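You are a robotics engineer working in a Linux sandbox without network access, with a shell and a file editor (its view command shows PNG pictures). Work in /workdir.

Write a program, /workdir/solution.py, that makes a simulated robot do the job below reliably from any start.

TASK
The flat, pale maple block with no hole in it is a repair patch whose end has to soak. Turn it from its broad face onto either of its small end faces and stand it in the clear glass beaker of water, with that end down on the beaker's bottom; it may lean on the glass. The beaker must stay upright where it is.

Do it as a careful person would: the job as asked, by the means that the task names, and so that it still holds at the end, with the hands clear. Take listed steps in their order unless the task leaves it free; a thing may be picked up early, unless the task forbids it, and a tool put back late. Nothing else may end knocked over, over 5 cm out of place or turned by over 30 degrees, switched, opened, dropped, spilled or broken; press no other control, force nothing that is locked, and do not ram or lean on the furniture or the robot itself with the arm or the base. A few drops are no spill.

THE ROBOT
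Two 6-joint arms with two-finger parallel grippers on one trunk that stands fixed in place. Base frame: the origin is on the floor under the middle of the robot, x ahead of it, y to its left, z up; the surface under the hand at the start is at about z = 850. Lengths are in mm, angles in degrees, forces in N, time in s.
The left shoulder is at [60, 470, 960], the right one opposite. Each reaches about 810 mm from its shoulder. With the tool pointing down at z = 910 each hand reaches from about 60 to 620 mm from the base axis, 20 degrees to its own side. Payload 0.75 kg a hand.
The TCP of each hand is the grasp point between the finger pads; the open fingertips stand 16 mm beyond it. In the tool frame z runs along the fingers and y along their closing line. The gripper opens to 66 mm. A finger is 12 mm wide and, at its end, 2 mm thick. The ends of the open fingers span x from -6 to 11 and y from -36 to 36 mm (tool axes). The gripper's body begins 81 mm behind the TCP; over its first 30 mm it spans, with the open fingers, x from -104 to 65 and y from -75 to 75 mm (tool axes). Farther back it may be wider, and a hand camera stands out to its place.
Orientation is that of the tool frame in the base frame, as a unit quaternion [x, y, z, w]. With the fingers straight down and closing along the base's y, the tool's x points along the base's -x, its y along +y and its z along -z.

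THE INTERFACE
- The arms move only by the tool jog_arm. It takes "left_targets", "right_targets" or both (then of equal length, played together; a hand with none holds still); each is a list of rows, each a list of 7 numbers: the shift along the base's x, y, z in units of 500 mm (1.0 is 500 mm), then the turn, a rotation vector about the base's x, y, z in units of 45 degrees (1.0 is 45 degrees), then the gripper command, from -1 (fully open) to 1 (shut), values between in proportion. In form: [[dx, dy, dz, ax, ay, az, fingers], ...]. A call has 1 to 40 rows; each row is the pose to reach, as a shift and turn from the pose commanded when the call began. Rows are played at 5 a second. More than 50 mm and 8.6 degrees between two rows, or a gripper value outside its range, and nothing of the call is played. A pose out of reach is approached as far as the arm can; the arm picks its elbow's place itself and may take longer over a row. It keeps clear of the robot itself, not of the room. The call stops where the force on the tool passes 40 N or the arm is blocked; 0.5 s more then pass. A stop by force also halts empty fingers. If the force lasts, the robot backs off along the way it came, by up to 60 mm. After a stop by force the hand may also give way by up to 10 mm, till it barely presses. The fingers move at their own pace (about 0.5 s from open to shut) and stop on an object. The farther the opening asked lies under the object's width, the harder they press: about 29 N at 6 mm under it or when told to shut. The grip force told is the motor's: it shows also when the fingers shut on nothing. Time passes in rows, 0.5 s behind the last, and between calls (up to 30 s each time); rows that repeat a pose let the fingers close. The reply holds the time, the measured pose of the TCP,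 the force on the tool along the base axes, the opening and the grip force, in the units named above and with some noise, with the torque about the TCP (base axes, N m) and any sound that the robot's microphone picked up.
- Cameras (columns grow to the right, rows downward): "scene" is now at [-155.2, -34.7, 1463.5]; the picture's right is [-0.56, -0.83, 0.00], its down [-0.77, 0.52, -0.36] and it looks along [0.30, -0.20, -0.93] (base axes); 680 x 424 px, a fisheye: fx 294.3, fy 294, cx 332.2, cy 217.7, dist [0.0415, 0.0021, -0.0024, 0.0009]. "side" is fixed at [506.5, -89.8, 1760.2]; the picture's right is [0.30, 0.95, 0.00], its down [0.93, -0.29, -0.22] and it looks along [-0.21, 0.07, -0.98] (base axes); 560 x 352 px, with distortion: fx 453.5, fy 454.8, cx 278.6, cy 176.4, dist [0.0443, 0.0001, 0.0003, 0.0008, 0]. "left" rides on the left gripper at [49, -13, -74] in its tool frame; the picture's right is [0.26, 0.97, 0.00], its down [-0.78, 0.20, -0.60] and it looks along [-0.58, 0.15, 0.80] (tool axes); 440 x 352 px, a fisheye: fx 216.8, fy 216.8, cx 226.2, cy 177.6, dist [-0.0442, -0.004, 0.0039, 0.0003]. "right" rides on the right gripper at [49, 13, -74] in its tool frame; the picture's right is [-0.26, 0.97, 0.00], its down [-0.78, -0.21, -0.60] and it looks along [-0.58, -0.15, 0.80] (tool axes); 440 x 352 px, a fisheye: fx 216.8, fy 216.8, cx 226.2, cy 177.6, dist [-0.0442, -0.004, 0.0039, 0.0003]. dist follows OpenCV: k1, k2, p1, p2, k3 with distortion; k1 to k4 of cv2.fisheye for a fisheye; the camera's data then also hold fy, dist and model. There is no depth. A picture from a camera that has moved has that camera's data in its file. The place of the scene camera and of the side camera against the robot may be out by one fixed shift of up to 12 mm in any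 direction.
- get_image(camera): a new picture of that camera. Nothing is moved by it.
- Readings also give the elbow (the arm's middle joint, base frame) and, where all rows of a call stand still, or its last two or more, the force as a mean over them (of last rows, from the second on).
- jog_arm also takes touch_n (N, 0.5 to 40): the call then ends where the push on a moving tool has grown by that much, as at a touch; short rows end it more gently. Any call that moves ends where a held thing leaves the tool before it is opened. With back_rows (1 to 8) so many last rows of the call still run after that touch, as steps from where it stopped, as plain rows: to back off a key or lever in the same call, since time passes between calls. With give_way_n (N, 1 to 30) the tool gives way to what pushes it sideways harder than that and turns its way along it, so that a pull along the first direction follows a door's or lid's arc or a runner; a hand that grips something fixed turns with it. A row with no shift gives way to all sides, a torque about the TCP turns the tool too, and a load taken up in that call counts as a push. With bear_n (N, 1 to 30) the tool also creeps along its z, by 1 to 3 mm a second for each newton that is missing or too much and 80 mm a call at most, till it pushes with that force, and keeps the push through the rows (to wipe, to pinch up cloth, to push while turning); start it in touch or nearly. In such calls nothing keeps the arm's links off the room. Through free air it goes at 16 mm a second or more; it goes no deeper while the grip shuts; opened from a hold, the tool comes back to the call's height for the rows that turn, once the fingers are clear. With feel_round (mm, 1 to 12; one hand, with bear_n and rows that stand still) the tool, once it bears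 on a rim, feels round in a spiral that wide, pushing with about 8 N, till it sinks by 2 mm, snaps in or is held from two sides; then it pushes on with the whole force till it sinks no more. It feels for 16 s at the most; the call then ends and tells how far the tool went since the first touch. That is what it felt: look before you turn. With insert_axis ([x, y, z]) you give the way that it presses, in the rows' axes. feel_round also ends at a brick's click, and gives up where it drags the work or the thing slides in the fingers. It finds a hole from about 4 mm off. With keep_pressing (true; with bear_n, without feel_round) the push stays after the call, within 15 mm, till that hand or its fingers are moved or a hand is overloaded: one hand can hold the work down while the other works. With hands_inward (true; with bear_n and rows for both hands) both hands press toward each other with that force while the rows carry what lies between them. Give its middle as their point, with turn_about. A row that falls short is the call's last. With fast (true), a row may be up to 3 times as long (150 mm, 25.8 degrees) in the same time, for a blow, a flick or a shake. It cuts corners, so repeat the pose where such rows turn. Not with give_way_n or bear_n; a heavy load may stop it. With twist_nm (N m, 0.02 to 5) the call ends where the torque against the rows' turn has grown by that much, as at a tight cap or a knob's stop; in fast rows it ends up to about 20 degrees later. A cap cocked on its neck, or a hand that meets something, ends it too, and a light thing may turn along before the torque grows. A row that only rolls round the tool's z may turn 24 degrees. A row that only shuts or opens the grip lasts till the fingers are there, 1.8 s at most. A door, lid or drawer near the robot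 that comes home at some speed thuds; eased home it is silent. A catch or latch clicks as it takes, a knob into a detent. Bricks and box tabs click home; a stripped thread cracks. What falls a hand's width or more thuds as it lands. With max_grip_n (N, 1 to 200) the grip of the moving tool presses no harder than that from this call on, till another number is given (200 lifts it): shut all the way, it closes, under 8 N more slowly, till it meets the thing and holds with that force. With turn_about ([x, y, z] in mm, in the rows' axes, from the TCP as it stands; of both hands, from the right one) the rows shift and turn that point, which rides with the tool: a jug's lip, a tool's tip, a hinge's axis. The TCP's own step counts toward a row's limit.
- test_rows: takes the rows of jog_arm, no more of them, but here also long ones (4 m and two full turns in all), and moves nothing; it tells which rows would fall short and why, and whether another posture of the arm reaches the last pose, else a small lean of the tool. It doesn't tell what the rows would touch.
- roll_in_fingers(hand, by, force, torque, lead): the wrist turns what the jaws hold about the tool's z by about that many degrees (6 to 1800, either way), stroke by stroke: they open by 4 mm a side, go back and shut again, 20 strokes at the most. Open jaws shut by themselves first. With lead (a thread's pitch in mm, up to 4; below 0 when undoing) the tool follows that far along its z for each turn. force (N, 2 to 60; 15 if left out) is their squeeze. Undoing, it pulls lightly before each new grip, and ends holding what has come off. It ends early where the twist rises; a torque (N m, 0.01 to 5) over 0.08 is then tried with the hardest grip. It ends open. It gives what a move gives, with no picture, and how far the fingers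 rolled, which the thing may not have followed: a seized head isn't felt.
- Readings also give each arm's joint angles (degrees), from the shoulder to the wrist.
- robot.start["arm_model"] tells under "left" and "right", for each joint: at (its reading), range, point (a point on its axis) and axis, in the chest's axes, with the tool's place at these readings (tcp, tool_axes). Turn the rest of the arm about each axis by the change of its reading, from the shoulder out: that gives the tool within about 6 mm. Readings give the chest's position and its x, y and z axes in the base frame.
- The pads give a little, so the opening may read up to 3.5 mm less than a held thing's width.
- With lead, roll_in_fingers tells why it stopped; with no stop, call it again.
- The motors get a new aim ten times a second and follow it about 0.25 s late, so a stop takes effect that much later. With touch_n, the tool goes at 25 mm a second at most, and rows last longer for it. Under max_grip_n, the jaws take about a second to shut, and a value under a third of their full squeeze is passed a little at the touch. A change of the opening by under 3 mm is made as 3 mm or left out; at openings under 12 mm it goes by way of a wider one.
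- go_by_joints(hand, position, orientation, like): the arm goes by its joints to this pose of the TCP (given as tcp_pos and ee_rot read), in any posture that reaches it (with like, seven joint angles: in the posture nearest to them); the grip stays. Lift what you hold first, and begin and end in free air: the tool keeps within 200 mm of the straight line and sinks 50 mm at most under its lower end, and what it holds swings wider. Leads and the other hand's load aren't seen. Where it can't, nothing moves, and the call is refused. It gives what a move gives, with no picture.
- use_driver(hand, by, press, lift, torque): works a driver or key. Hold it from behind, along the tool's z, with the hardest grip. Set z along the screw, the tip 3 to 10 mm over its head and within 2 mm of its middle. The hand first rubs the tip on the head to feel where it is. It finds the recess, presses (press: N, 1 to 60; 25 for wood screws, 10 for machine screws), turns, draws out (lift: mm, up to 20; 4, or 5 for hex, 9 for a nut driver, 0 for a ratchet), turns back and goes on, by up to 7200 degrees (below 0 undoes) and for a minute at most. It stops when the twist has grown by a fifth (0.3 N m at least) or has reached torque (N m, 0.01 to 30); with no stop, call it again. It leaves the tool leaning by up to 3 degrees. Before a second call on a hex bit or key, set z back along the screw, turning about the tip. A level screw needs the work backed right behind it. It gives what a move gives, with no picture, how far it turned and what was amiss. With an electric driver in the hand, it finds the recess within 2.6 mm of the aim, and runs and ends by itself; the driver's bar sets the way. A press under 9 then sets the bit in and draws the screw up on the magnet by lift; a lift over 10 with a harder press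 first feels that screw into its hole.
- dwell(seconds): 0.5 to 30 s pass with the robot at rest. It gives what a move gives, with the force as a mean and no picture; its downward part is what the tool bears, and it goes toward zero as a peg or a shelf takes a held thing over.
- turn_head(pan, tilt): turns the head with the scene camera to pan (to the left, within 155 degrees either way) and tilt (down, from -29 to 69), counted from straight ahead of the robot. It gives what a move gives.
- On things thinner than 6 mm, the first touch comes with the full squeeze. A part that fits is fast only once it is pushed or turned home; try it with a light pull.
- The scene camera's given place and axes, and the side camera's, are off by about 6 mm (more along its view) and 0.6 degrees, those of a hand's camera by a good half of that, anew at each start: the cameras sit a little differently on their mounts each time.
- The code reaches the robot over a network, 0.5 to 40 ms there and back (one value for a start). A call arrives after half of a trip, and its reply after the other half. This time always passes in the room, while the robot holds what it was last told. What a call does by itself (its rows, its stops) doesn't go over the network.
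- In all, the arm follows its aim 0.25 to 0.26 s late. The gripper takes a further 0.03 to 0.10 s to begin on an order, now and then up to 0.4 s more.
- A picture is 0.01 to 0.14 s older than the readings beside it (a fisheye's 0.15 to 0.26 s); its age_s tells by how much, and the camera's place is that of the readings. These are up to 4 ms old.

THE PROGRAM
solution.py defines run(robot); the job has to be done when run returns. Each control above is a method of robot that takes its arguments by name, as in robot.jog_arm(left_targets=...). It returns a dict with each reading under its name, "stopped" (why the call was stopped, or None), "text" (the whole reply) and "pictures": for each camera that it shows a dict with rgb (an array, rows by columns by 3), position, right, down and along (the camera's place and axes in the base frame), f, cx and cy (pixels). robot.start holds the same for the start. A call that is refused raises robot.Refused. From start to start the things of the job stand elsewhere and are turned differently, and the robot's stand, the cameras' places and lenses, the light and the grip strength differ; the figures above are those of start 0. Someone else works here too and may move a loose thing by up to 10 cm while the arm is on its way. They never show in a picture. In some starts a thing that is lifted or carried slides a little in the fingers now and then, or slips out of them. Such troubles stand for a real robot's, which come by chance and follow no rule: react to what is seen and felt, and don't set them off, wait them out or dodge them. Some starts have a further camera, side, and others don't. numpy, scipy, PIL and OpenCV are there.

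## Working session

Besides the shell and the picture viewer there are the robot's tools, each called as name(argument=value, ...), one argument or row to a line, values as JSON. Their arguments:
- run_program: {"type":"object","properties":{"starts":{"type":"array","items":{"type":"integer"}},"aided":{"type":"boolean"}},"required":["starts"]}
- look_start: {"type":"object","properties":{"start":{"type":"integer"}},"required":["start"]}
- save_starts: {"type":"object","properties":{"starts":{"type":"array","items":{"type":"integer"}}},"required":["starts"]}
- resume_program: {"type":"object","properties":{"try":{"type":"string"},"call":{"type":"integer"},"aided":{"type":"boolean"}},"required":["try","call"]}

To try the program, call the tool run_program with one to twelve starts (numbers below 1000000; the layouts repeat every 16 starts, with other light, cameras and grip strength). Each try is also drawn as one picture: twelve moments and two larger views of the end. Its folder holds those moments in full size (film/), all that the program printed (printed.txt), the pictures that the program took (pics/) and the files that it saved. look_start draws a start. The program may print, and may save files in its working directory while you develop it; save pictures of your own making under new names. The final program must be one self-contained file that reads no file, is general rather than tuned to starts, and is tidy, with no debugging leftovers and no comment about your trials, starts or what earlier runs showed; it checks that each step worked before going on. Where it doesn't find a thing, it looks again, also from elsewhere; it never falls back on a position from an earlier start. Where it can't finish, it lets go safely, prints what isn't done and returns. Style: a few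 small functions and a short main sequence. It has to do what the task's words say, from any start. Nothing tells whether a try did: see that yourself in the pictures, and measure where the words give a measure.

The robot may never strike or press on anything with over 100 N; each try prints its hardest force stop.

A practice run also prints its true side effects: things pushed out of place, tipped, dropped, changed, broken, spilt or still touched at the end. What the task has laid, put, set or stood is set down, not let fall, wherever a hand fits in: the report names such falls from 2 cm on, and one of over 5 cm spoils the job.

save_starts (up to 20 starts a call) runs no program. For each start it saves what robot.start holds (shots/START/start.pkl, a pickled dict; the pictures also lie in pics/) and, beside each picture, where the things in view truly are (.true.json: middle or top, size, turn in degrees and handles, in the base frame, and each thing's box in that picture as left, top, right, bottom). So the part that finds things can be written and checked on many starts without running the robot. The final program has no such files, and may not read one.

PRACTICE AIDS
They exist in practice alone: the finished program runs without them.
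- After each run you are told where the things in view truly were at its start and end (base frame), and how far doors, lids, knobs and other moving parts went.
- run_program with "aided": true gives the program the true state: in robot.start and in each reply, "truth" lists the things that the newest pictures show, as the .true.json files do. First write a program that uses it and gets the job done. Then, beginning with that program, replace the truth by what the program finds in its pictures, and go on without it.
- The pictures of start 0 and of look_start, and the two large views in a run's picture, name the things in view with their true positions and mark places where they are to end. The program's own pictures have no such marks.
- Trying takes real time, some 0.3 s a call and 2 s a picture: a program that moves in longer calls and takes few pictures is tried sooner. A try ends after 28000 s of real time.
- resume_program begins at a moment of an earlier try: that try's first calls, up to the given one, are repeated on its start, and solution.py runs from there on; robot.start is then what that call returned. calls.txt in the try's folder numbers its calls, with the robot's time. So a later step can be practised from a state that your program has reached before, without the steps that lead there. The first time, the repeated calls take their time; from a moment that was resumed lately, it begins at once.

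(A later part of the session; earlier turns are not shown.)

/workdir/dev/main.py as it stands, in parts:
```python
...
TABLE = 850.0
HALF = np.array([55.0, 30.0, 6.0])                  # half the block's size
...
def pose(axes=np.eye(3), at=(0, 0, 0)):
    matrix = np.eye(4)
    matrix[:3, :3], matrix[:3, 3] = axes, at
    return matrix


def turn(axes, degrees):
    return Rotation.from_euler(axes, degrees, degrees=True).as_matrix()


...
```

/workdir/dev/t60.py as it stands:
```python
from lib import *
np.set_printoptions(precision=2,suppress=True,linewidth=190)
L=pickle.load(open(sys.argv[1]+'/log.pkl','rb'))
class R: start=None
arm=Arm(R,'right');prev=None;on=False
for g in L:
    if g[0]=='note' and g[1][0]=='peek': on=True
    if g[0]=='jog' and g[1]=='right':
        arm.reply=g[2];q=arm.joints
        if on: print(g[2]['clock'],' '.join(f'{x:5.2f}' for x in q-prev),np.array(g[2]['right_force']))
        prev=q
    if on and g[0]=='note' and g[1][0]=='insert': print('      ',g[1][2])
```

run_program(
  starts=[210,217,218,219,221,222,223,224,225,226,227,246],
)

```text
start 210: the program ran to its end; ended at 173 s after 99 calls; force stops 0; side effects: none; picture: runs/037_start210/film.png
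truly, at the start (base frame, mm): maple repair patch middle [323.0, -94.0, 856.0], turned 178.0 degrees; lab beaker middle [425.0, 91.0, 897.0], turned 70.0 degrees
truly, at the end (base frame, mm): maple repair patch middle [426.0, 98.0, 909.0], turned -107.0 degrees; lab beaker middle [425.0, 94.0, 897.0], turned 74.0 degrees
Trouble: stopped in row 11 (right hand): the held thing left the tool; the commanded pose is now the measured one.
Trouble: stopped in row 8 (right hand): the held thing left the tool; the commanded pose is now the measured one.
The block stands in the beaker.

start 217: the program ran to its end; ended at 122 s after 62 calls; force stops 0; side effects: none; picture: runs/037_start217/film.png
truly, at the start (base frame, mm): maple repair patch middle [438.0, -141.0, 856.0], turned -103.0 degrees; lab beaker middle [431.0, 44.0, 897.0], turned 137.0 degrees
truly, at the end (base frame, mm): maple repair patch middle [431.0, 44.0, 909.0], turned 9.0 degrees; lab beaker middle [431.0, 42.0, 897.0], turned 139.0 degrees
Trouble: stopped in row 10 (right hand): the held thing left the tool; the commanded pose is now the measured one.
The block stands in the beaker.

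start 218: the program ran to its end; ended at 90 s after 44 calls; force stops 0; side effects: none; picture: runs/037_start218/film.png
truly, at the start (base frame, mm): maple repair patch middle [380.0, -109.0, 856.0], turned -100.0 degrees; lab beaker middle [420.0, 15.0, 897.0], turned -143.0 degrees
truly, at the end (base frame, mm): maple repair patch middle [418.0, 13.0, 909.0], turned -176.0 degrees; lab beaker middle [420.0, 15.0, 897.0], turned -143.0 degrees
The block stands in the beaker.

start 219: the program ran to its end; ended at 115 s after 64 calls; force stops 0; side effects: none; picture: runs/037_start219/film.png
truly, at the start (base frame, mm): maple repair patch middle [291.0, -203.0, 856.0], turned -55.0 degrees; lab beaker middle [391.0, 49.0, 897.0], turned 92.0 degrees
truly, at the end (base frame, mm): maple repair patch middle [388.0, 51.0, 909.0], turned 69.0 degrees; lab beaker middle [388.0, 47.0, 897.0], turned 88.0 degrees
Trouble: the block has moved.
The block stands in the beaker.

start 221: the program ran to its end; ended at 90 s after 50 calls; force stops 0; side effects: none; picture: runs/037_start221/film.png
truly, at the start (base frame, mm): maple repair patch middle [354.0, -193.0, 856.0], turned 21.0 degrees; lab beaker middle [365.0, 7.0, 897.0], turned 166.0 degrees
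truly, at the end (base frame, mm): maple repair patch middle [364.0, 8.0, 909.0], turned -109.0 degrees; lab beaker middle [366.0, 7.0, 897.0], turned 167.0 degrees
The block stands in the beaker.

start 222: the program ran to its end; ended at 80 s after 42 calls; force stops 0; side effects: none; picture: runs/037_start222/film.png
truly, at the start (base frame, mm): maple repair patch middle [370.0, -193.0, 856.0], turned 166.0 degrees; lab beaker middle [382.0, 64.0, 897.0], turned 19.0 degrees
truly, at the end (base frame, mm): maple repair patch middle [384.0, 65.0, 909.0], turned -38.0 degrees; lab beaker middle [382.0, 64.0, 897.0], turned 21.0 degrees
The block stands in the beaker.

start 223: the program ran to its end; ended at 110 s after 56 calls; force stops 0; side effects: none; picture: runs/037_start223/film.png
truly, at the start (base frame, mm): maple repair patch middle [266.0, -105.0, 856.0], turned -105.0 degrees; lab beaker middle [372.0, 133.0, 897.0], turned -122.0 degrees
truly, at the end (base frame, mm): maple repair patch middle [377.0, 128.0, 909.0], turned 46.0 degrees; lab beaker middle [377.0, 129.0, 897.0], turned -135.0 degrees
The block stands in the beaker.

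start 224: the program ran to its end; ended at 98 s after 56 calls; force stops 0; side effects: none; picture: runs/037_start224/film.png
truly, at the start (base frame, mm): maple repair patch middle [368.0, -114.0, 856.0], turned -30.0 degrees; lab beaker middle [530.0, -28.0, 897.0], turned 76.0 degrees
truly, at the end (base frame, mm): maple repair patch middle [528.0, -25.0, 909.0], turned 82.0 degrees; lab beaker middle [527.0, -27.0, 897.0], turned 75.0 degrees
The block stands in the beaker.

start 225: the program ran to its end; ended at 103 s after 50 calls; force stops 0; side effects: none; picture: runs/037_start225/film.png
truly, at the start (base frame, mm): maple repair patch middle [395.0, -110.0, 856.0], turned 84.0 degrees; lab beaker middle [376.0, 80.0, 897.0], turned 74.0 degrees
truly, at the end (base frame, mm): maple repair patch middle [378.0, 86.0, 909.0], turned 69.0 degrees; lab beaker middle [376.0, 84.0, 897.0], turned 67.0 degrees
The block stands in the beaker.

start 226: the program ran to its end; ended at 106 s after 55 calls; force stops 0; side effects: none; picture: runs/037_start226/film.png
truly, at the start (base frame, mm): maple repair patch middle [323.0, -94.0, 856.0], turned 178.0 degrees; lab beaker middle [425.0, 91.0, 897.0], turned 70.0 degrees
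truly, at the end (base frame, mm): maple repair patch middle [425.0, 96.0, 909.0], turned -112.0 degrees; lab beaker middle [425.0, 92.0, 897.0], turned 73.0 degrees
The block stands in the beaker.

start 227: the program ran to its end; ended at 97 s after 56 calls; force stops 0; side effects: none; picture: runs/037_start227/film.png
truly, at the start (base frame, mm): maple repair patch middle [414.0, -118.0, 856.0], turned -42.0 degrees; lab beaker middle [446.0, 165.0, 897.0], turned -77.0 degrees
truly, at the end (base frame, mm): maple repair patch middle [445.0, 160.0, 909.0], turned 72.0 degrees; lab beaker middle [445.0, 163.0, 897.0], turned -78.0 degrees
The block stands in the beaker.

start 246: the program ran to its end; ended at 137 s after 67 calls; force stops 0; side effects: none; picture: runs/037_start246/film.png
truly, at the start (base frame, mm): maple repair patch middle [530.0, -62.0, 856.0], turned 30.0 degrees; lab beaker middle [349.0, -8.0, 897.0], turned 21.0 degrees
truly, at the end (base frame, mm): maple repair patch middle [350.0, -7.0, 909.0], turned 109.0 degrees; lab beaker middle [348.0, -7.0, 897.0], turned 27.0 degrees
Trouble: the block has moved.
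The block stands in the beaker.
```

```bash
cd /workdir/dev; for s in 037_start223 028_start175 037_start225; do grep -E "^insert|^lower|^gap" ../runs/$s/notes.txt | tail -7 | cut -c1-110; python3 t60.py ../runs/$s | grep -v "^  " | tail -11 | head -8; done
```

```text
insert 0.83 [-2.  -0.3 81. ] [-1.8  0.3] [-0.1  0.2] [379.5 126.8 943.9] [2.1, 7.3, -0.4]
lower 0.84 [-3.2  0.1 53.5] [0.  0.4] [-0.1  0.2] [381.9 126.4 946.2] [2.3, 5.1, -0.1]
lower 0.78 [-3.  -1.2 23.4] [-0.1 -0.4] [-0.1  0.2] [382.4 128.  946.5] [-1.5, -1.5, -2.2]
lower 0.54 [-2.2 -1.6  5.1] [-0.3 -0.1] [-0.1  0.2] [383.  129.2 947.8] [-2.7, -12.4, -1.0]
gap 5.80
gap 3.55
gap -1.09
65.9  0.15  0.80  4.92 -10.23 -1.17 11.48 [ 2.3  5.1 -0.1]
68.1  0.02  2.70  1.14 -4.75 -0.04  5.41 [-1.5 -1.5 -2.2]
70.0 -0.20  1.70  0.27 -2.37 -0.22  3.32 [ -2.7 -12.4  -1. ]
77.0  0.16  0.39 -0.02 -1.41  0.23  0.78 [-0.7  0.8 -2.4]
84.4 -0.01  0.07  0.08 -0.06 -0.07  0.34 [-0.2  2.  -3.4]
86.8 -0.03 -0.02 -0.14  0.47  0.10  0.01 [ 0.2  1.2 -2.7]
89.1 -0.03 -3.35 -3.83  9.28  0.43 -11.56 [-0.5  1.6 -2.2]
91.1 -0.05 -0.07  0.08  0.06 -0.17  0.03 [-1.2  0.1 -1.2]
insert 0.78 [-1.7  0.1 75.7] [-2.7  1.7] [-0.2  0.3] [376.6 125.  943.2] [1.6, -1.5, -2.8]
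lower 0.77 [-2.5  0.  54.6] [0.1 0.1] [-0.2  0.3] [377.4 126.9 946.4] [-0.1, -1.1, -2.1]
lower 0.77 [-2.7 -0.2 25.6] [0.1 0. ] [-0.2  0.3] [378.8 127.4 947.7] [-1.8, -5.1, -2.5]
lower 0.46 [-3.1 -1.   4.4] [-0.1 -0.2] [-0.2  0.3] [380.9 129.8 947.7] [-2.3, -3.4, -1.0]
gap 2.93
gap 3.81
gap -8.64
68.6  0.69  0.96  3.90 -10.71 -0.02  9.76 [-0.1 -1.1 -2.1]
70.8 -0.17  2.23  1.68 -5.09 -0.09  6.28 [-1.8 -5.1 -2.5]
73.1 -0.13  2.42 -0.20 -2.40  0.26  3.06 [-2.3 -3.4 -1. ]
80.1  0.09  0.32 -0.18 -0.72  0.35  0.39 [-0.9  1.7 -2.9]
87.8  0.08 -0.08  0.47 -0.33  0.06  0.54 [ 0.5  3.7 -2.9]
90.3 -0.01 -0.05 -0.06  0.75 -0.09 -0.19 [ 0.9  6.  -3.3]
92.8 -0.02 -3.51 -2.37  6.92 -0.43 -9.19 [ 2.8 13.   0.7]
95.0 -0.03 -0.05  0.17 -0.32 -0.04  0.03 [ 2.1 10.8 -0.2]
insert 0.66 [-0.7  0.1 80.6] [-1.2  0. ] [-0.  -0.1] [384.9  65.8 939.5] [3.3, 12.0, 1.5]
lower 0.67 [-2.4 -0.5 53.9] [-0.  -0.2] [-0.  -0.1] [386.3  65.6 940.4] [-1.6, -4.8, -4.1]
lower 0.68 [-1.2 -1.1 25.9] [-0. -0.] [-0.  -0.1] [386.9  66.3 940.1] [-1.4, -5.5, -2.3]
lower 0.55 [-2.1 -1.9  7.6] [0.2 0. ] [ 0.  -0.1] [388.1  68.5 938.7] [-2.5, -9.3, -1.7]
gap 2.48
gap 2.66
gap -0.23
59.7  0.00  0.40  5.27 -6.14 -3.05  7.33 [-1.6 -4.8 -4.1]
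61.9 -0.22  2.23  1.94 -3.84 -1.26  5.64 [-1.4 -5.5 -2.3]
64.0  0.03  1.93  0.84 -2.80 -0.39  3.98 [-2.5 -9.3 -1.7]
71.0  0.22  0.51 -0.21 -0.83 -0.20  0.72 [ 1.8  3.5 -2.8]
78.4  0.06  0.05  0.33 -0.13  0.00  0.51 [ 1.1  3.7 -3.1]
80.7 -0.02 -0.02 -0.11  0.73  0.12 -0.31 [ 1.5  3.8 -3.2]
83.0 -0.07 -3.28 -4.02  6.25  1.97 -9.23 [ 2.3  6.2 -0.3]
85.0  0.00 -0.01 -0.01  0.01  0.00 -0.02 [0.9 5.6 0.2]
```

```bash
cd /workdir/dev; cp main.py ../solution.py; awk 'length>120{print FILENAME": "FNR": "length}' main.py; wc -l main.py; python3 - <<'E'
import ast,re
s=open('main.py').read();t=ast.parse(s)
names=[n.name for n in ast.walk(t) if isinstance(n,(ast.FunctionDef,ast.ClassDef))]+[x.id for n in t.body if isinstance(n,ast.Assign) for tt in n.targets for x in ast.walk(tt) if isinstance(x,ast.Name)]
print('unused',[n for n in names if len(re.findall(r'\b'+n+r'\b',s))<2])
E
sed -n '1,25p;76,98p;192,206p;234,258p;522,640p' main.py
```

```text
801 main.py
unused ['run']
"""Stand the maple patch on its end in the beaker of water.

The head's camera finds both things roughly; the right hand's camera guides the grasp and the way into the beaker.
Poses are 4 x 4 matrices in the base frame (mm). The block's frame has x along its length, away from the gripped
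end, and z out of the face that the hand's camera sees. The beaker's frame stands in the middle of its foot.
"""
import cv2
import numpy as np
from numpy.linalg import inv, norm
from scipy.optimize import least_squares
from scipy.spatial.transform import Rotation

TABLE = 850.0
HALF = np.array([55.0, 30.0, 6.0])                  # half the block's size
RIM_R, RIM_Z, FLOOR_Z = 35.5, 94.0, 4.0             # the beaker
WATER_R, WATER_Z = 33.0, 24.0
WORKPLACE, WORKPLACE_SPAN = (430.0, -20.0), 300.0   # the part of the bench that is searched

UPPER_ARM, FOREARM, HAND, ELBOW_BEND = 305.9, 300.0, 200.0, 11.31
JOINT_RANGE = np.array([[-175, -104, 2, -175, -105, -175], [175, 70, 178, 175, 126, 175]])
SQUINT = 0.3                                        # sideways correction of what the hand's camera measures
OPEN, SHUT = -1.0, 1.0
ATTEMPTS = 10


# The tool in the block's frame. It leans, so that the gripper's body clears the bench when the block hangs.
LEANING = turn("y", 180 - 22)
GRASP = pose(LEANING, [-41, 0, 0.5] - LEANING @ [-1.9, 0, 17.3])
LOOKOUT = pose(turn("ZY", [45, 180 - 20]), [320, -100, TABLE + 300])
HANGING = turn("y", 90) @ turn("x", 180)
CORNERS = HALF * [[x, y, z] for x in (-1, 1) for y in (-1, 1) for z in (-1, 1)]
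GRIPPER = np.array([[x, y, z]
                    for z, back, front, wide in ((17, -2, 11, 36), (-15, -12, 18, 48), (-48, -24, 25, 62),
                                                 (-81, -104, 65, 75), (-130, -104, 65, 75))
                    for x in np.linspace(back, front, 7) for y in np.linspace(-wide, wide, 7)])


# ---------------------------------------------------------------- the arm

def directions(start, path):
    """For each point of a path and each joint: the way that the joint last moved, or else will first move."""
    ways, anchor = np.zeros((len(path), 6)), start
    for i, q in enumerate(path):
        moving = np.abs(q - anchor) > 0.06
        ways[i], anchor = np.where(moving, np.sign(q - anchor), ways[i - 1]), np.where(moving, q, anchor)
    for i in reversed(range(len(path) - 1)):
        ways[i] = np.where(ways[i] == 0, ways[i + 1], ways[i])
    return cv2.blur(ways, (1, 3), borderType=cv2.BORDER_REPLICATE)      # a reversal takes three rows
    def follow(self, curve):
        """Go along curve(t), joint angles for t from 0 to 1, and end with the joints relaxed."""
        poses = [self.forward(curve(t)) for t in np.linspace(0, 1, 21)]
        steps = np.array([change(a, b) for a, b in zip(poses, poses[1:])])
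        count = int(20 * max(norm(steps[:, :3], axis=1).max() / 20, norm(steps[:, 3:], axis=1).max() / 3.5)) + 3
        if count > 36:
            self.follow(lambda t: curve(t / 2))
            lag = self.joints - curve(0.5)
            self.follow(lambda t: curve(0.5 + t / 2) + (1 - t) * lag)
            return
        start, path = self.joints, [curve(t) for t in (1 - np.cos(np.linspace(0, np.pi, count + 1)[1:])) / 2]
        ways = directions(start, path)
        aims = [q + way * self.dead_band(q) for q, way in zip([start, *path], [0.8 * ways[0], *ways])]
        commanded = self.forward(start + self.strain)
        self.jog([change(commanded, self.forward(q)) for q in aims + aims[-1:] * 2 + path[-1:]])

    def park(self):
        self.rise(200)
        self.swing(pose(turn("y", 180), [280, -430 * self.sense, TABLE + 300]))

    def inch(self, miss, may_land):
        """Make miss(tool) small with as few joints as will do, since each adds its own error."""
        start, now = self.joints, miss(self.tool)
        slopes = np.column_stack([miss(self.forward(start + step)) - now for step in np.eye(6)])
        steps = [np.linalg.pinv(slopes * used) @ -now for used in np.ndindex(2, 2, 1, 1, 1, 2) if any(used)]
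        step = min(steps, key=lambda s: norm(miss(self.forward(start + s))) + sum(0.5 * (abs(s) > 1e-6) + 0.1 * abs(s)))
        self.follow(lambda t: start + t * step)
        if may_land:
            self.strain = start + step - self.joints

    def press(self, force, slide=np.eye(4)):
        """Aim below the hand's place, which the soft joints turn into about this push (N), slide, and ease off."""
        depth = force * (norm(self.tool[:2, 3] - self.shoulder[:2]) / 385) ** 2
        down = np.outer(np.interp(range(32), [0, 12, 24, 30], [0, depth, depth, 0]), [0, 0, -1, 0, 0, 0])
        self.jog(down + np.outer(np.interp(range(32), [12, 22], [0, 1]), change(np.eye(4), slide)))

    def fingers(self, grip):
        self.grip = grip
        self.jog(np.zeros((5, 6)))

    return fit(view, guess, doubt, parts) if parts else (0.0, guess)


# ---------------------------------------------------------------- finding and taking the block

def overviews(arm):
    """Pictures of the workplace: by the head's camera, again with the arm aside, then by the hand's."""
    for pan, tilt in (0, 50), (-20, 60), (20, 60):
        arm.robot.turn_head(pan=pan, tilt=tilt)
        yield View(arm.robot.get_image(camera="scene")["pictures"]["scene"])
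        arm.park()
    arm.swing(LOOKOUT)
    yield arm.look()


def survey(arm, name, search, sure):
    """Rough pose of a thing, from the first picture that is sure of it, or else from those that agree."""
    found = []
    for view in overviews(arm):
        score, frame = search(view, WORKPLACE, WORKPLACE_SPAN)
        if score > sure:
            return frame
        found.append((score, frame))
    score, frame = best((sum(s for s, other in found if norm((other - one)[:2, 3]) < 30), one) for _, one in found)
    require(score > sure, f"the {name} is not in sight")
    return frame


def scope(arm, tool, beaker):
    """The lesser of the arm's ease in coming down to this pose and the gripper's distance from the beaker there."""
    hull = place(inv(beaker) @ tool, GRIPPER)
    room = np.maximum(norm(hull[:, :2], axis=1) - RIM_R, hull[:, 2] - RIM_Z).min()
    return min(arm.ease(tool, shift(z=60) @ tool), room)


def choose_end(arm, block, beaker):
    """The block's pose counted from the end that the arm takes with most scope and least swivel."""
    def merit(end):
        return min(scope(arm, end @ GRASP, beaker), 25) - norm(change(arm.tool, end @ GRASP)[3:]) / 30

    return max(block, block @ pose(turn("z", 180)), key=merit)


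def grasp_scope(arm, block, beaker):
    return scope(arm, choose_end(arm, block, beaker) @ GRASP, beaker)


def drag(arm, block, beaker):
    """Slide the block under the shut fingers, away from the beaker, to where it can be taken; gives that place."""
    away = azimuth(block[:3, 3] - beaker[:3, 3])
    slides = [pose(at=turn("z", away + angle) @ [100, 0, 0]) for angle in range(-90, 91, 30)]
    slide = max(slides, key=lambda slide: grasp_scope(arm, slide @ block, beaker))
    touches = [pose(turn("ZY", [heading, 180 - lean]), [*block[:2, 3], TABLE + 2 * HALF[2]]) @ shift(z=-17)
               for heading in range(0, 121, 10) for lean in (20, 35)]
    merit, touch = best((min(scope(arm, tool, beaker), scope(arm, slide @ tool, beaker)), tool) for tool in touches)
    require(merit > 5, "the block is out of reach")
    arm.swing(arm.within_reach(shift(z=140) @ touch))
    arm.fingers(SHUT)
    arm.line(touch)
    arm.press(8, slide)
    arm.rise(150)
    arm.fingers(OPEN)
    return slide @ block


def calibrate(arm):
    """Find how the hand's camera sits, from the open fingers in its picture."""
    view = arm.look()
    quality, tool = fit_fingers(view, arm.tool, arm.width)
    require(quality > 0.2, "the fingers are not seen")
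    arm.mount = inv(tool) @ view.frame


def hover(arm, block, beaker):
    """Come over the block and find it with the hand's camera; drag it clear if it cannot be taken where it lies."""
    for _ in range(4):
        expected = choose_end(arm, block, beaker)
        arm.swing(arm.within_reach(expected @ shift(x=-25, z=130) @ GRASP))
        calibrate(arm)
        view = arm.look()
        guess = search_block(view, expected[:3, 3], 140)[1]
        guess = guess @ pose(turn("z", 180 * (guess[:3, 0] @ expected[:3, 0] < 0)))
        quality, block = fit_lying(view, guess, [10, 10, 15, 3, 3, 4])
        require(quality > 0.64 and block[2, 2] > 0.97, "the block is not where it was seen")
        off, block = change(expected, block), arm.level(block)
        if norm(off[:2]) < 45 and abs(off[5]) < 25 and scope(arm, block @ GRASP, beaker) > 10:
            return block
        if grasp_scope(arm, block, beaker) <= 10:
            block = drag(arm, block, beaker)
    raise Trouble("the block does not lie where it can be taken")


def descend(arm, block):
    """Lower the open fingers round the block's end, looking at every step."""
    heights = [60, 30, 14, 0]
    for _ in range(12):
        goal = shift(z=heights[0]) @ GRASP
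        arm.line(block @ goal)
        quality, block = fit_lying(arm.look(), block, [4, 4, 4, 1, 1, 1.5])
        require(quality > 0.5, "the block has moved")
        off = change(goal, inv(block) @ arm.tool)[:3]
        if heights[0] == 0 and off[2] > 5:      # a finger has landed on the block
            heights.insert(0, 14)
        elif heights[0] > 14 or np.all(np.abs(off) < ([4, 1.8, 4] if heights[0] else [2.5, 3, 1.5])):
            heights.pop(0)
        if not heights:
            return
    raise Trouble("the fingers do not come round the block")


def grip(arm):
    arm.fingers(SHUT)
    require(arm.holding, "the fingers missed the block")
    arm.held, arm.source = inv(GRASP), arm.tool


def check_hold(arm, view):
    """Measure anew how the block sits in the fingers."""
    require(arm.holding, "the block slipped out")
```

```bash
cd /workdir/dev; python3 - <<'E'
s=open('main.py').read()
def rep(old,new):
    global s
    assert s.count(old)==1,old
    s=s.replace(old,new)
rep('''LOOKOUT = pose(turn("ZY", [45, 180 - 20]), [320, -100, TABLE + 300])
HANGING = turn("y", 90) @ turn("x", 180)
CORNERS = HALF * [[x, y, z] for x in (-1, 1) for y in (-1, 1) for z in (-1, 1)]
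GRIPPER =''','''
LOOKOUT = pose(turn("ZY", [45, 180 - 20]), [320, -100, TABLE + 300])    # the tool, overlooking the workplace
HANGING = turn("y", 90) @ turn("x", 180)                                # the upright block's axes

# Points that outline the block and the gripper, each in its own frame.
CORNERS = HALF * [[x, y, z] for x in (-1, 1) for y in (-1, 1) for z in (-1, 1)]
GRIPPER =''')
rep('''        if may_land:
''','''        if may_land:        # what the load lands on keeps the joints short of their command
''')
open('main.py','w').write(s)
E
awk 'length>120' main.py; cp main.py ../solution.py; cp main.py main_final.py; python3 -m py_compile ../solution.py && echo ok; grep -nE "open\(|pickle|import |print\(" ../solution.py; sed -n '/^def put_in/,$p' ../solution.py
```

```text
ok
7:import cv2
8:import numpy as np
9:from numpy.linalg import inv, norm
10:from scipy.optimize import least_squares
11:from scipy.spatial.transform import Rotation
792:        print(f"Trouble: {trouble}.")
804:    print("The block stands in the beaker." if done else "Not done: the block is not seen standing in the beaker.")
def put_in(arm):
    """One attempt at the whole job, from wherever the things now are."""
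    beaker = survey(arm, "beaker", search_beaker, sure=0.4)
    block = survey(arm, "block", search_block, sure=0.7)
    descend(arm, hover(arm, block, beaker))
    grip(arm)
    beaker = carry(arm, beaker)
    try:
        beaker = seat(arm, enter(arm, beaker))
    except Trouble:
        if arm.holding:     # if not, the block may have slipped down into the beaker
            raise
    let_go(arm, beaker)


def withdraw(arm):
    """Take the hand aside, after laying a block that is still in it back where it was taken."""
    if arm.holding:
        arm.rise(230)
        arm.swing(arm.within_reach(shift(z=150) @ arm.source))
        arm.line(shift(z=20) @ arm.source)
        arm.line(arm.source)
    arm.fingers(OPEN)
    arm.park()


def works(step, *arguments):
    try:
        step(*arguments)
        return True
    except Trouble as trouble:
        print(f"Trouble: {trouble}.")
        return False


def run(robot):
    arm = Arm(robot, "right")
    works(Arm(robot, "left").park)
    for _ in range(ATTEMPTS):
        done = works(put_in, arm)
        clear = works(withdraw, arm) or works(withdraw, arm)
        if done or not clear:
            break
    print("The block stands in the beaker." if done else "Not done: the block is not seen standing in the beaker.")
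```

run_program(
  starts=[1008,1009,1010,1011,1012,1013,1014,1015,1016,1017,1018,1019],
)

```text
start 1008: the program ran to its end; ended at 84 s after 44 calls; force stops 0; side effects: none; picture: runs/038_start1008/film.png
truly, at the start (base frame, mm): maple repair patch middle [368.0, -114.0, 856.0], turned -30.0 degrees; lab beaker middle [530.0, -28.0, 897.0], turned 76.0 degrees
truly, at the end (base frame, mm): maple repair patch middle [529.0, -26.0, 909.0], turned -84.0 degrees; lab beaker middle [529.0, -28.0, 897.0], turned 74.0 degrees
The block stands in the beaker.

start 1009: the program ran to its end; ended at 96 s after 44 calls; force stops 0; side effects: none; picture: runs/038_start1009/film.png
truly, at the start (base frame, mm): maple repair patch middle [395.0, -110.0, 856.0], turned 84.0 degrees; lab beaker middle [376.0, 80.0, 897.0], turned 74.0 degrees
truly, at the end (base frame, mm): maple repair patch middle [374.0, 80.0, 909.0], turned -140.0 degrees; lab beaker middle [373.0, 79.0, 897.0], turned 74.0 degrees
The block stands in the beaker.

start 1010: the program ran to its end; ended at 98 s after 51 calls; force stops 0; side effects: none; picture: runs/038_start1010/film.png
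truly, at the start (base frame, mm): maple repair patch middle [323.0, -94.0, 856.0], turned 178.0 degrees; lab beaker middle [425.0, 91.0, 897.0], turned 70.0 degrees
truly, at the end (base frame, mm): maple repair patch middle [424.0, 96.0, 909.0], turned -92.0 degrees; lab beaker middle [424.0, 92.0, 897.0], turned 77.0 degrees
The block stands in the beaker.

start 1011: the program ran to its end; ended at 145 s after 67 calls; force stops 0; side effects: none; picture: runs/038_start1011/film.png
truly, at the start (base frame, mm): maple repair patch middle [414.0, -118.0, 856.0], turned -42.0 degrees; lab beaker middle [446.0, 165.0, 897.0], turned -77.0 degrees
truly, at the end (base frame, mm): maple repair patch middle [446.0, 160.0, 909.0], turned 72.0 degrees; lab beaker middle [447.0, 164.0, 897.0], turned -77.0 degrees
Trouble: the block has moved.
The block stands in the beaker.

start 1012: the program ran to its end; ended at 81 s after 44 calls; force stops 0; side effects: none; picture: runs/038_start1012/film.png
truly, at the start (base frame, mm): maple repair patch middle [433.0, -62.0, 856.0], turned -157.0 degrees; lab beaker middle [308.0, 73.0, 897.0], turned 177.0 degrees
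truly, at the end (base frame, mm): maple repair patch middle [303.0, 73.0, 909.0], turned -65.0 degrees; lab beaker middle [305.0, 73.0, 897.0], turned -178.0 degrees
The block stands in the beaker.

start 1013: the program ran to its end; ended at 107 s after 56 calls; force stops 0; side effects: none; picture: runs/038_start1013/film.png
truly, at the start (base frame, mm): maple repair patch middle [384.0, -139.0, 856.0], turned 120.0 degrees; lab beaker middle [450.0, 106.0, 897.0], turned -141.0 degrees
truly, at the end (base frame, mm): maple repair patch middle [449.0, 107.0, 909.0], turned 46.0 degrees; lab beaker middle [451.0, 106.0, 897.0], turned -140.0 degrees
Trouble: the block has moved.
The block stands in the beaker.

start 1014: the program ran to its end; ended at 82 s after 42 calls; force stops 0; side effects: none; picture: runs/038_start1014/film.png
truly, at the start (base frame, mm): maple repair patch middle [530.0, -62.0, 856.0], turned 30.0 degrees; lab beaker middle [349.0, -8.0, 897.0], turned 21.0 degrees
truly, at the end (base frame, mm): maple repair patch middle [352.0, -7.0, 909.0], turned 108.0 degrees; lab beaker middle [350.0, -7.0, 897.0], turned 22.0 degrees
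The block stands in the beaker.

start 1015: the program ran to its end; ended at 87 s after 46 calls; force stops 0; side effects: none; picture: runs/038_start1015/film.png
truly, at the start (base frame, mm): maple repair patch middle [511.0, -171.0, 856.0], turned -135.0 degrees; lab beaker middle [328.0, 22.0, 897.0], turned 136.0 degrees
truly, at the end (base frame, mm): maple repair patch middle [327.0, 23.0, 909.0], turned 104.0 degrees; lab beaker middle [328.0, 21.0, 897.0], turned 136.0 degrees
The block stands in the beaker.

start 1016: the program ran to its end; ended at 87 s after 46 calls; force stops 0; side effects: none; picture: runs/038_start1016/film.png
truly, at the start (base frame, mm): maple repair patch middle [386.0, -119.0, 856.0], turned 28.0 degrees; lab beaker middle [423.0, 125.0, 897.0], turned -125.0 degrees
truly, at the end (base frame, mm): maple repair patch middle [423.0, 122.0, 909.0], turned 80.0 degrees; lab beaker middle [424.0, 125.0, 897.0], turned -124.0 degrees
The block stands in the beaker.

start 1017: the program ran to its end; ended at 97 s after 44 calls; force stops 0; side effects: none; picture: runs/038_start1017/film.png
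truly, at the start (base frame, mm): maple repair patch middle [438.0, -141.0, 856.0], turned -103.0 degrees; lab beaker middle [431.0, 44.0, 897.0], turned 137.0 degrees
truly, at the end (base frame, mm): maple repair patch middle [428.0, 44.0, 909.0], turned -172.0 degrees; lab beaker middle [431.0, 43.0, 897.0], turned 138.0 degrees
The block stands in the beaker.

start 1018: the program ran to its end; ended at 133 s after 70 calls; force stops 0; side effects: none; picture: runs/038_start1018/film.png
truly, at the start (base frame, mm): maple repair patch middle [380.0, -109.0, 856.0], turned -100.0 degrees; lab beaker middle [420.0, 15.0, 897.0], turned -143.0 degrees
truly, at the end (base frame, mm): maple repair patch middle [418.0, 11.0, 909.0], turned -132.0 degrees; lab beaker middle [419.0, 13.0, 897.0], turned -141.0 degrees
Trouble: stopped in row 7 (right hand): the held thing left the tool; the commanded pose is now the measured one.
The block stands in the beaker.

start 1019: the program ran to its end; ended at 115 s after 64 calls; force stops 0; side effects: none; picture: runs/038_start1019/film.png
truly, at the start (base frame, mm): maple repair patch middle [291.0, -203.0, 856.0], turned -55.0 degrees; lab beaker middle [391.0, 49.0, 897.0], turned 92.0 degrees
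truly, at the end (base frame, mm): maple repair patch middle [389.0, 50.0, 909.0], turned 97.0 degrees; lab beaker middle [389.0, 48.0, 897.0], turned 91.0 degrees
Trouble: stopped in row 8 (right hand): the held thing left the tool; the commanded pose is now the measured one.
The block stands in the beaker.
```

run_program(
  starts=[2012,2013,2014,2015,2016,2019,2020,2022,2023,2024,2028,2038],
)

```text
start 2012: the program ran to its end; ended at 81 s after 42 calls; force stops 0; side effects: none; picture: runs/039_start2012/film.png
truly, at the start (base frame, mm): maple repair patch middle [353.0, -69.0, 856.0], turned 174.0 degrees; lab beaker middle [493.0, 127.0, 897.0], turned 28.0 degrees
truly, at the end (base frame, mm): maple repair patch middle [498.0, 129.0, 909.0], turned -153.0 degrees; lab beaker middle [496.0, 127.0, 897.0], turned 28.0 degrees
The block stands in the beaker.

start 2013: the program ran to its end; ended at 108 s after 64 calls; force stops 0; side effects: none; picture: runs/039_start2013/film.png
truly, at the start (base frame, mm): maple repair patch middle [354.0, -193.0, 856.0], turned 21.0 degrees; lab beaker middle [365.0, 7.0, 897.0], turned 166.0 degrees
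truly, at the end (base frame, mm): maple repair patch middle [363.0, 8.0, 909.0], turned 123.0 degrees; lab beaker middle [365.0, 7.0, 897.0], turned 167.0 degrees
Trouble: stopped in row 9 (right hand): the held thing left the tool; the commanded pose is now the measured one.
The block stands in the beaker.

start 2014: the program ran to its end; ended at 87 s after 48 calls; force stops 0; side effects: none; picture: runs/039_start2014/film.png
truly, at the start (base frame, mm): maple repair patch middle [370.0, -193.0, 856.0], turned 166.0 degrees; lab beaker middle [382.0, 64.0, 897.0], turned 19.0 degrees
truly, at the end (base frame, mm): maple repair patch middle [384.0, 67.0, 909.0], turned -76.0 degrees; lab beaker middle [382.0, 66.0, 897.0], turned 24.0 degrees
The block stands in the beaker.

start 2015: the program ran to its end; ended at 151 s after 86 calls; force stops 0; side effects: none; picture: runs/039_start2015/film.png
truly, at the start (base frame, mm): maple repair patch middle [266.0, -105.0, 856.0], turned -105.0 degrees; lab beaker middle [372.0, 132.0, 897.0], turned -122.0 degrees
truly, at the end (base frame, mm): maple repair patch middle [376.0, 129.0, 909.0], turned 50.0 degrees; lab beaker middle [376.0, 130.0, 897.0], turned -131.0 degrees
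Trouble: the block has moved.
The block stands in the beaker.

start 2016: the program ran to its end; ended at 85 s after 46 calls; force stops 0; side effects: none; picture: runs/039_start2016/film.png
truly, at the start (base frame, mm): maple repair patch middle [368.0, -114.0, 856.0], turned -30.0 degrees; lab beaker middle [530.0, -28.0, 897.0], turned 76.0 degrees
truly, at the end (base frame, mm): maple repair patch middle [527.0, -24.0, 909.0], turned -81.0 degrees; lab beaker middle [527.0, -27.0, 897.0], turned 75.0 degrees
The block stands in the beaker.

start 2019: the program ran to its end; ended at 349 s after 188 calls; force stops 0; side effects: none; picture: runs/039_start2019/film.png
truly, at the start (base frame, mm): maple repair patch middle [414.0, -118.0, 856.0], turned -42.0 degrees; lab beaker middle [446.0, 165.0, 897.0], turned -77.0 degrees
truly, at the end (base frame, mm): maple repair patch middle [366.0, 254.0, 880.0], turned -45.0 degrees; lab beaker middle [446.0, 165.0, 897.0], turned -77.0 degrees
Trouble: stopped in row 24 (right hand): the held thing left the tool; the commanded pose is now the measured one.
Trouble: the block is not in sight.
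Trouble: the block is not in sight.
Trouble: the block is not in sight.
Trouble: the block is not in sight.
Trouble: the block is not where it was seen.
Trouble: the block is not where it was seen.
Trouble: the block is not where it was seen.
Trouble: the block is not where it was seen.
Trouble: the block is not where it was seen.
Not done: the block is not seen standing in the beaker.

start 2020: the program ran to its end; ended at 79 s after 42 calls; force stops 0; side effects: none; picture: runs/039_start2020/film.png
truly, at the start (base frame, mm): maple repair patch middle [433.0, -62.0, 856.0], turned -157.0 degrees; lab beaker middle [308.0, 73.0, 897.0], turned 177.0 degrees
truly, at the end (base frame, mm): maple repair patch middle [304.0, 71.0, 909.0], turned -62.0 degrees; lab beaker middle [306.0, 71.0, 897.0], turned 179.0 degrees
The block stands in the beaker.

start 2022: the program ran to its end; ended at 92 s after 52 calls; force stops 0; side effects: none; picture: runs/039_start2022/film.png
truly, at the start (base frame, mm): maple repair patch middle [530.0, -62.0, 856.0], turned 30.0 degrees; lab beaker middle [349.0, -8.0, 897.0], turned 21.0 degrees
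truly, at the end (base frame, mm): maple repair patch middle [350.0, -6.0, 909.0], turned -64.0 degrees; lab beaker middle [348.0, -8.0, 897.0], turned 26.0 degrees
The block stands in the beaker.

start 2023: the program ran to its end; ended at 105 s after 63 calls; force stops 0; side effects: none; picture: runs/039_start2023/film.png
truly, at the start (base frame, mm): maple repair patch middle [511.0, -171.0, 856.0], turned -135.0 degrees; lab beaker middle [328.0, 22.0, 897.0], turned 136.0 degrees
truly, at the end (base frame, mm): maple repair patch middle [329.0, 22.0, 909.0], turned 106.0 degrees; lab beaker middle [330.0, 21.0, 897.0], turned 134.0 degrees
The block stands in the beaker.

start 2024: the program ran to its end; ended at 84 s after 44 calls; force stops 0; side effects: none; picture: runs/039_start2024/film.png
truly, at the start (base frame, mm): maple repair patch middle [386.0, -119.0, 856.0], turned 28.0 degrees; lab beaker middle [423.0, 125.0, 897.0], turned -125.0 degrees
truly, at the end (base frame, mm): maple repair patch middle [422.0, 121.0, 909.0], turned 82.0 degrees; lab beaker middle [424.0, 124.0, 897.0], turned -126.0 degrees
The block stands in the beaker.

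start 2028: the program ran to its end; ended at 88 s after 48 calls; force stops 0; side effects: none; picture: runs/039_start2028/film.png
truly, at the start (base frame, mm): maple repair patch middle [353.0, -69.0, 856.0], turned 174.0 degrees; lab beaker middle [493.0, 127.0, 897.0], turned 28.0 degrees
truly, at the end (base frame, mm): maple repair patch middle [497.0, 127.0, 909.0], turned -160.0 degrees; lab beaker middle [494.0, 125.0, 897.0], turned 23.0 degrees
The block stands in the beaker.

start 2038: the program ran to its end; ended at 82 s after 44 calls; force stops 0; side effects: none; picture: runs/039_start2038/film.png
truly, at the start (base frame, mm): maple repair patch middle [530.0, -62.0, 856.0], turned 30.0 degrees; lab beaker middle [349.0, -8.0, 897.0], turned 21.0 degrees
truly, at the end (base frame, mm): maple repair patch middle [351.0, -6.0, 909.0], turned -70.0 degrees; lab beaker middle [350.0, -7.0, 897.0], turned 22.0 degrees
The block stands in the beaker.
```

View /workdir/runs/038_start1018/film.png

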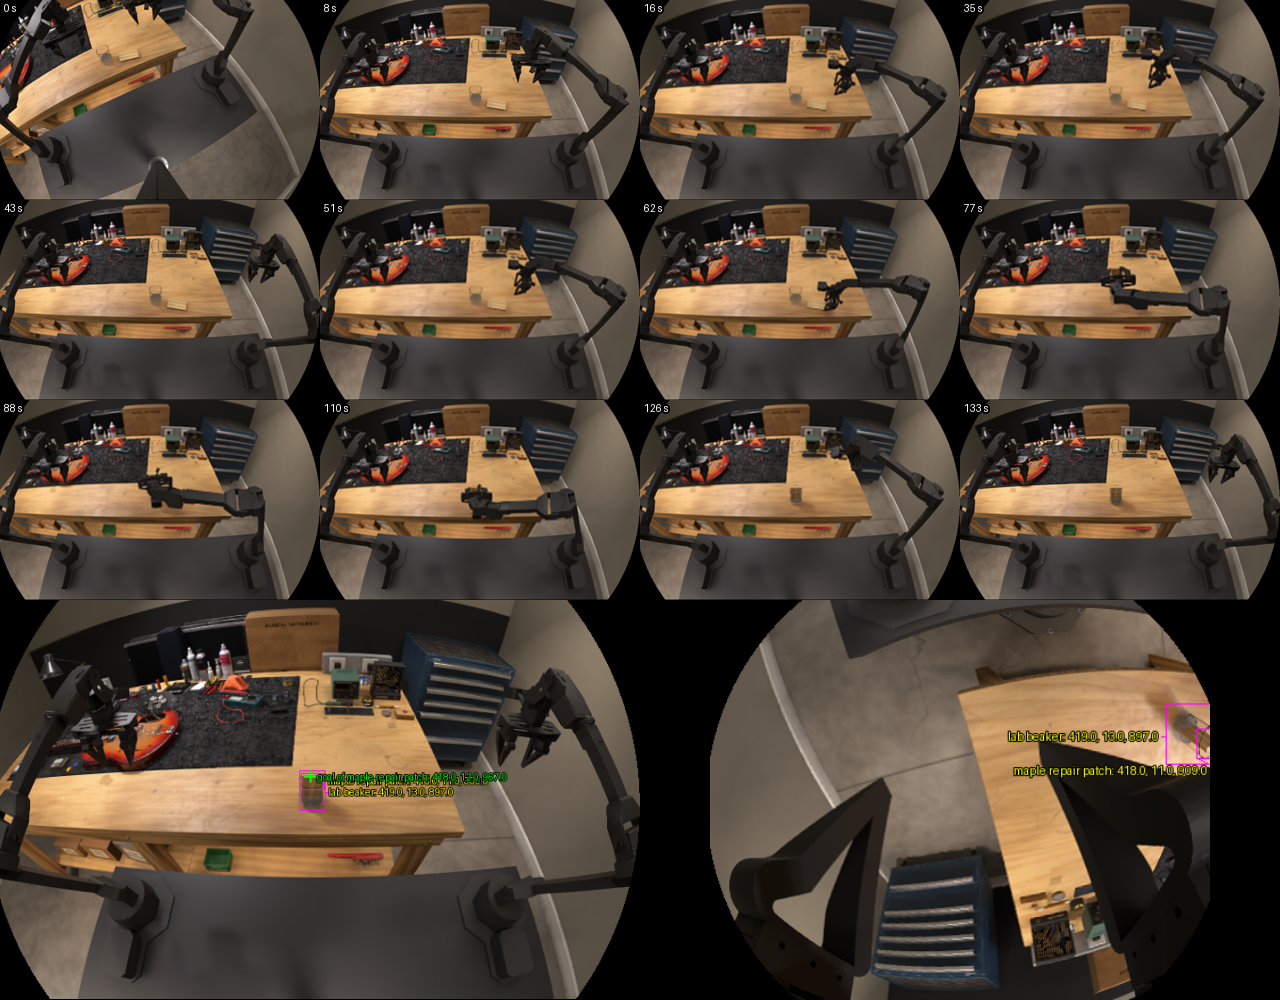

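```bash
cd /workdir; ls; ls runs/039_start2019; cat runs/039_start2019/printed.txt; cat runs/039_start2019/calls.txt | cut -c1-200; cmp solution.py dev/main.py && echo same
```

```text
__pycache__
crop.py
dev
mont.py
pics
runs
shots
solution.py
start0
tab.py
v
calls.txt
film
film.png
pics
printed.txt
solution.py
Trouble: stopped in row 24 (right hand): the held thing left the tool; the commanded pose is now the measured one.
Trouble: the block is not in sight.
Trouble: the block is not in sight.
Trouble: the block is not in sight.
Trouble: the block is not in sight.
Trouble: the block is not where it was seen.
Trouble: the block is not where it was seen.
Trouble: the block is not where it was seen.
Trouble: the block is not where it was seen.
Trouble: the block is not where it was seen.
Not done: the block is not seen standing in the beaker.
1 5.5 s jog_arm
2 6.8 s turn_head
3 6.8 s get_image
4 7.9 s turn_head
5 7.9 s get_image
6 13.0 s jog_arm
7 13.0 s get_image
8 13.1 s get_image
9 15.9 s jog_arm
10 15.9 s get_image
11 18.2 s jog_arm
12 18.2 s get_image
13 20.2 s jog_arm
14 20.2 s get_image
15 22.2 s jog_arm
16 22.2 s get_image
17 24.0 s jog_arm
18 27.4 s jog_arm
19 32.5 s jog_arm
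20 38.1 s jog_arm
21 43.7 s jog_arm
22 49.4 s jog_arm
23 51.3 s jog_arm
24 59.8 s jog_arm
25 67.8 s jog_arm
26 68.8 s turn_head
27 68.8 s get_image
28 69.8 s turn_head
29 69.8 s get_image
30 71.9 s jog_arm
31 73.2 s turn_head
32 73.2 s get_image
33 75.2 s jog_arm
34 76.7 s turn_head
35 76.7 s get_image
36 78.8 s jog_arm
37 84.8 s jog_arm
38 84.8 s get_image
39 86.5 s jog_arm
40 92.6 s jog_arm
41 93.8 s turn_head
42 93.8 s get_image
43 94.9 s turn_head
44 94.9 s get_image
45 97.0 s jog_arm
46 98.2 s turn_head
47 98.2 s get_image
48 100.3 s jog_arm
49 101.8 s turn_head
50 101.8 s get_image
51 103.9 s jog_arm
52 109.8 s jog_arm
53 109.9 s get_image
54 111.5 s jog_arm
55 117.6 s jog_arm
56 118.9 s turn_head
57 118.9 s get_image
58 119.9 s turn_head
59 120.0 s get_image
60 122.1 s jog_arm
61 123.3 s turn_head
62 123.3 s get_image
63 125.4 s jog_arm
64 126.9 s turn_head
65 126.9 s get_image
66 129.0 s jog_arm
67 134.9 s jog_arm
68 134.9 s get_image
69 136.6 s jog_arm
70 142.7 s jog_arm
71 144.0 s turn_head
72 144.0 s get_image
73 145.0 s turn_head
74 145.0 s get_image
75 147.2 s jog_arm
76 148.4 s turn_head
77 148.4 s get_image
78 150.5 s jog_arm
79 152.0 s turn_head
80 152.0 s get_image
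81 154.1 s jog_arm
82 160.0 s jog_arm
83 160.0 s get_image
84 161.7 s jog_arm
85 167.8 s jog_arm
86 169.1 s turn_head
87 169.1 s get_image
88 170.1 s turn_head
89 170.1 s get_image
90 172.2 s jog_arm
91 173.5 s turn_head
92 173.5 s get_image
93 175.7 s jog_arm
94 177.1 s turn_head
95 177.2 s get_image
96 179.2 s jog_arm
97 185.2 s jog_arm
98 185.2 s get_image
99 189.9 s jog_arm
100 189.9 s get_image
101 189.9 s get_image
102 191.6 s jog_arm
103 193.9 s jog_arm
104 201.1 s jog_arm
105 202.3 s turn_head
106 202.3 s get_image
107 203.4 s turn_head
108 203.4 s get_image
109 205.4 s jog_arm
110 206.7 s turn_head
111 206.7 s get_image
112 208.8 s jog_arm
113 210.2 s turn_head
114 210.2 s get_image
115 212.3 s jog_arm
116 218.2 s jog_arm
117 218.2 s get_image
118 222.7 s jog_arm
119 222.7 s get_image
120 222.8 s get_image
121 225.5 s jog_arm
122 225.5 s get_image
123 225.6 s get_image
124 227.2 s jog_arm
125 229.4 s jog_arm
126 236.9 s jog_arm
127 238.1 s turn_head
128 238.1 s get_image
129 239.2 s turn_head
130 239.2 s get_image
131 241.2 s jog_arm
132 242.5 s turn_head
133 242.5 s get_image
134 244.6 s jog_arm
135 246.0 s turn_head
136 246.0 s get_image
137 248.1 s jog_arm
138 254.1 s jog_arm
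139 254.1 s get_image
140 259.2 s jog_arm
141 259.2 s get_image
142 259.3 s get_image
143 261.0 s jog_arm
144 263.3 s jog_arm
145 271.8 s jog_arm
146 273.1 s turn_head
147 273.1 s get_image
148 274.1 s turn_head
149 274.1 s get_image
150 276.2 s jog_arm
151 277.4 s turn_head
152 277.4 s get_image
153 279.5 s jog_arm
154 281.0 s turn_head
155 281.0 s get_image
156 283.2 s jog_arm
157 289.1 s jog_arm
158 289.1 s get_image
159 294.2 s jog_arm
160 294.2 s get_image
161 294.3 s get_image
162 296.0 s jog_arm
163 298.3 s jog_arm
164 303.6 s jog_arm
165 308.3 s jog_arm
166 309.6 s turn_head
167 309.6 s get_image
168 310.6 s turn_head
169 310.6 s get_image
170 312.7 s jog_arm
171 313.9 s turn_head
172 314.0 s get_image
173 316.1 s jog_arm
174 317.5 s turn_head
175 317.5 s get_image
176 319.6 s jog_arm
177 325.6 s jog_arm
178 325.6 s get_image
179 330.7 s jog_arm
180 330.7 s get_image
181 330.8 s get_image
182 333.6 s jog_arm
183 333.6 s get_image
184 333.7 s get_image
185 335.4 s jog_arm
186 338.1 s jog_arm
187 343.6 s jog_arm
188 348.6 s jog_arm
same
```

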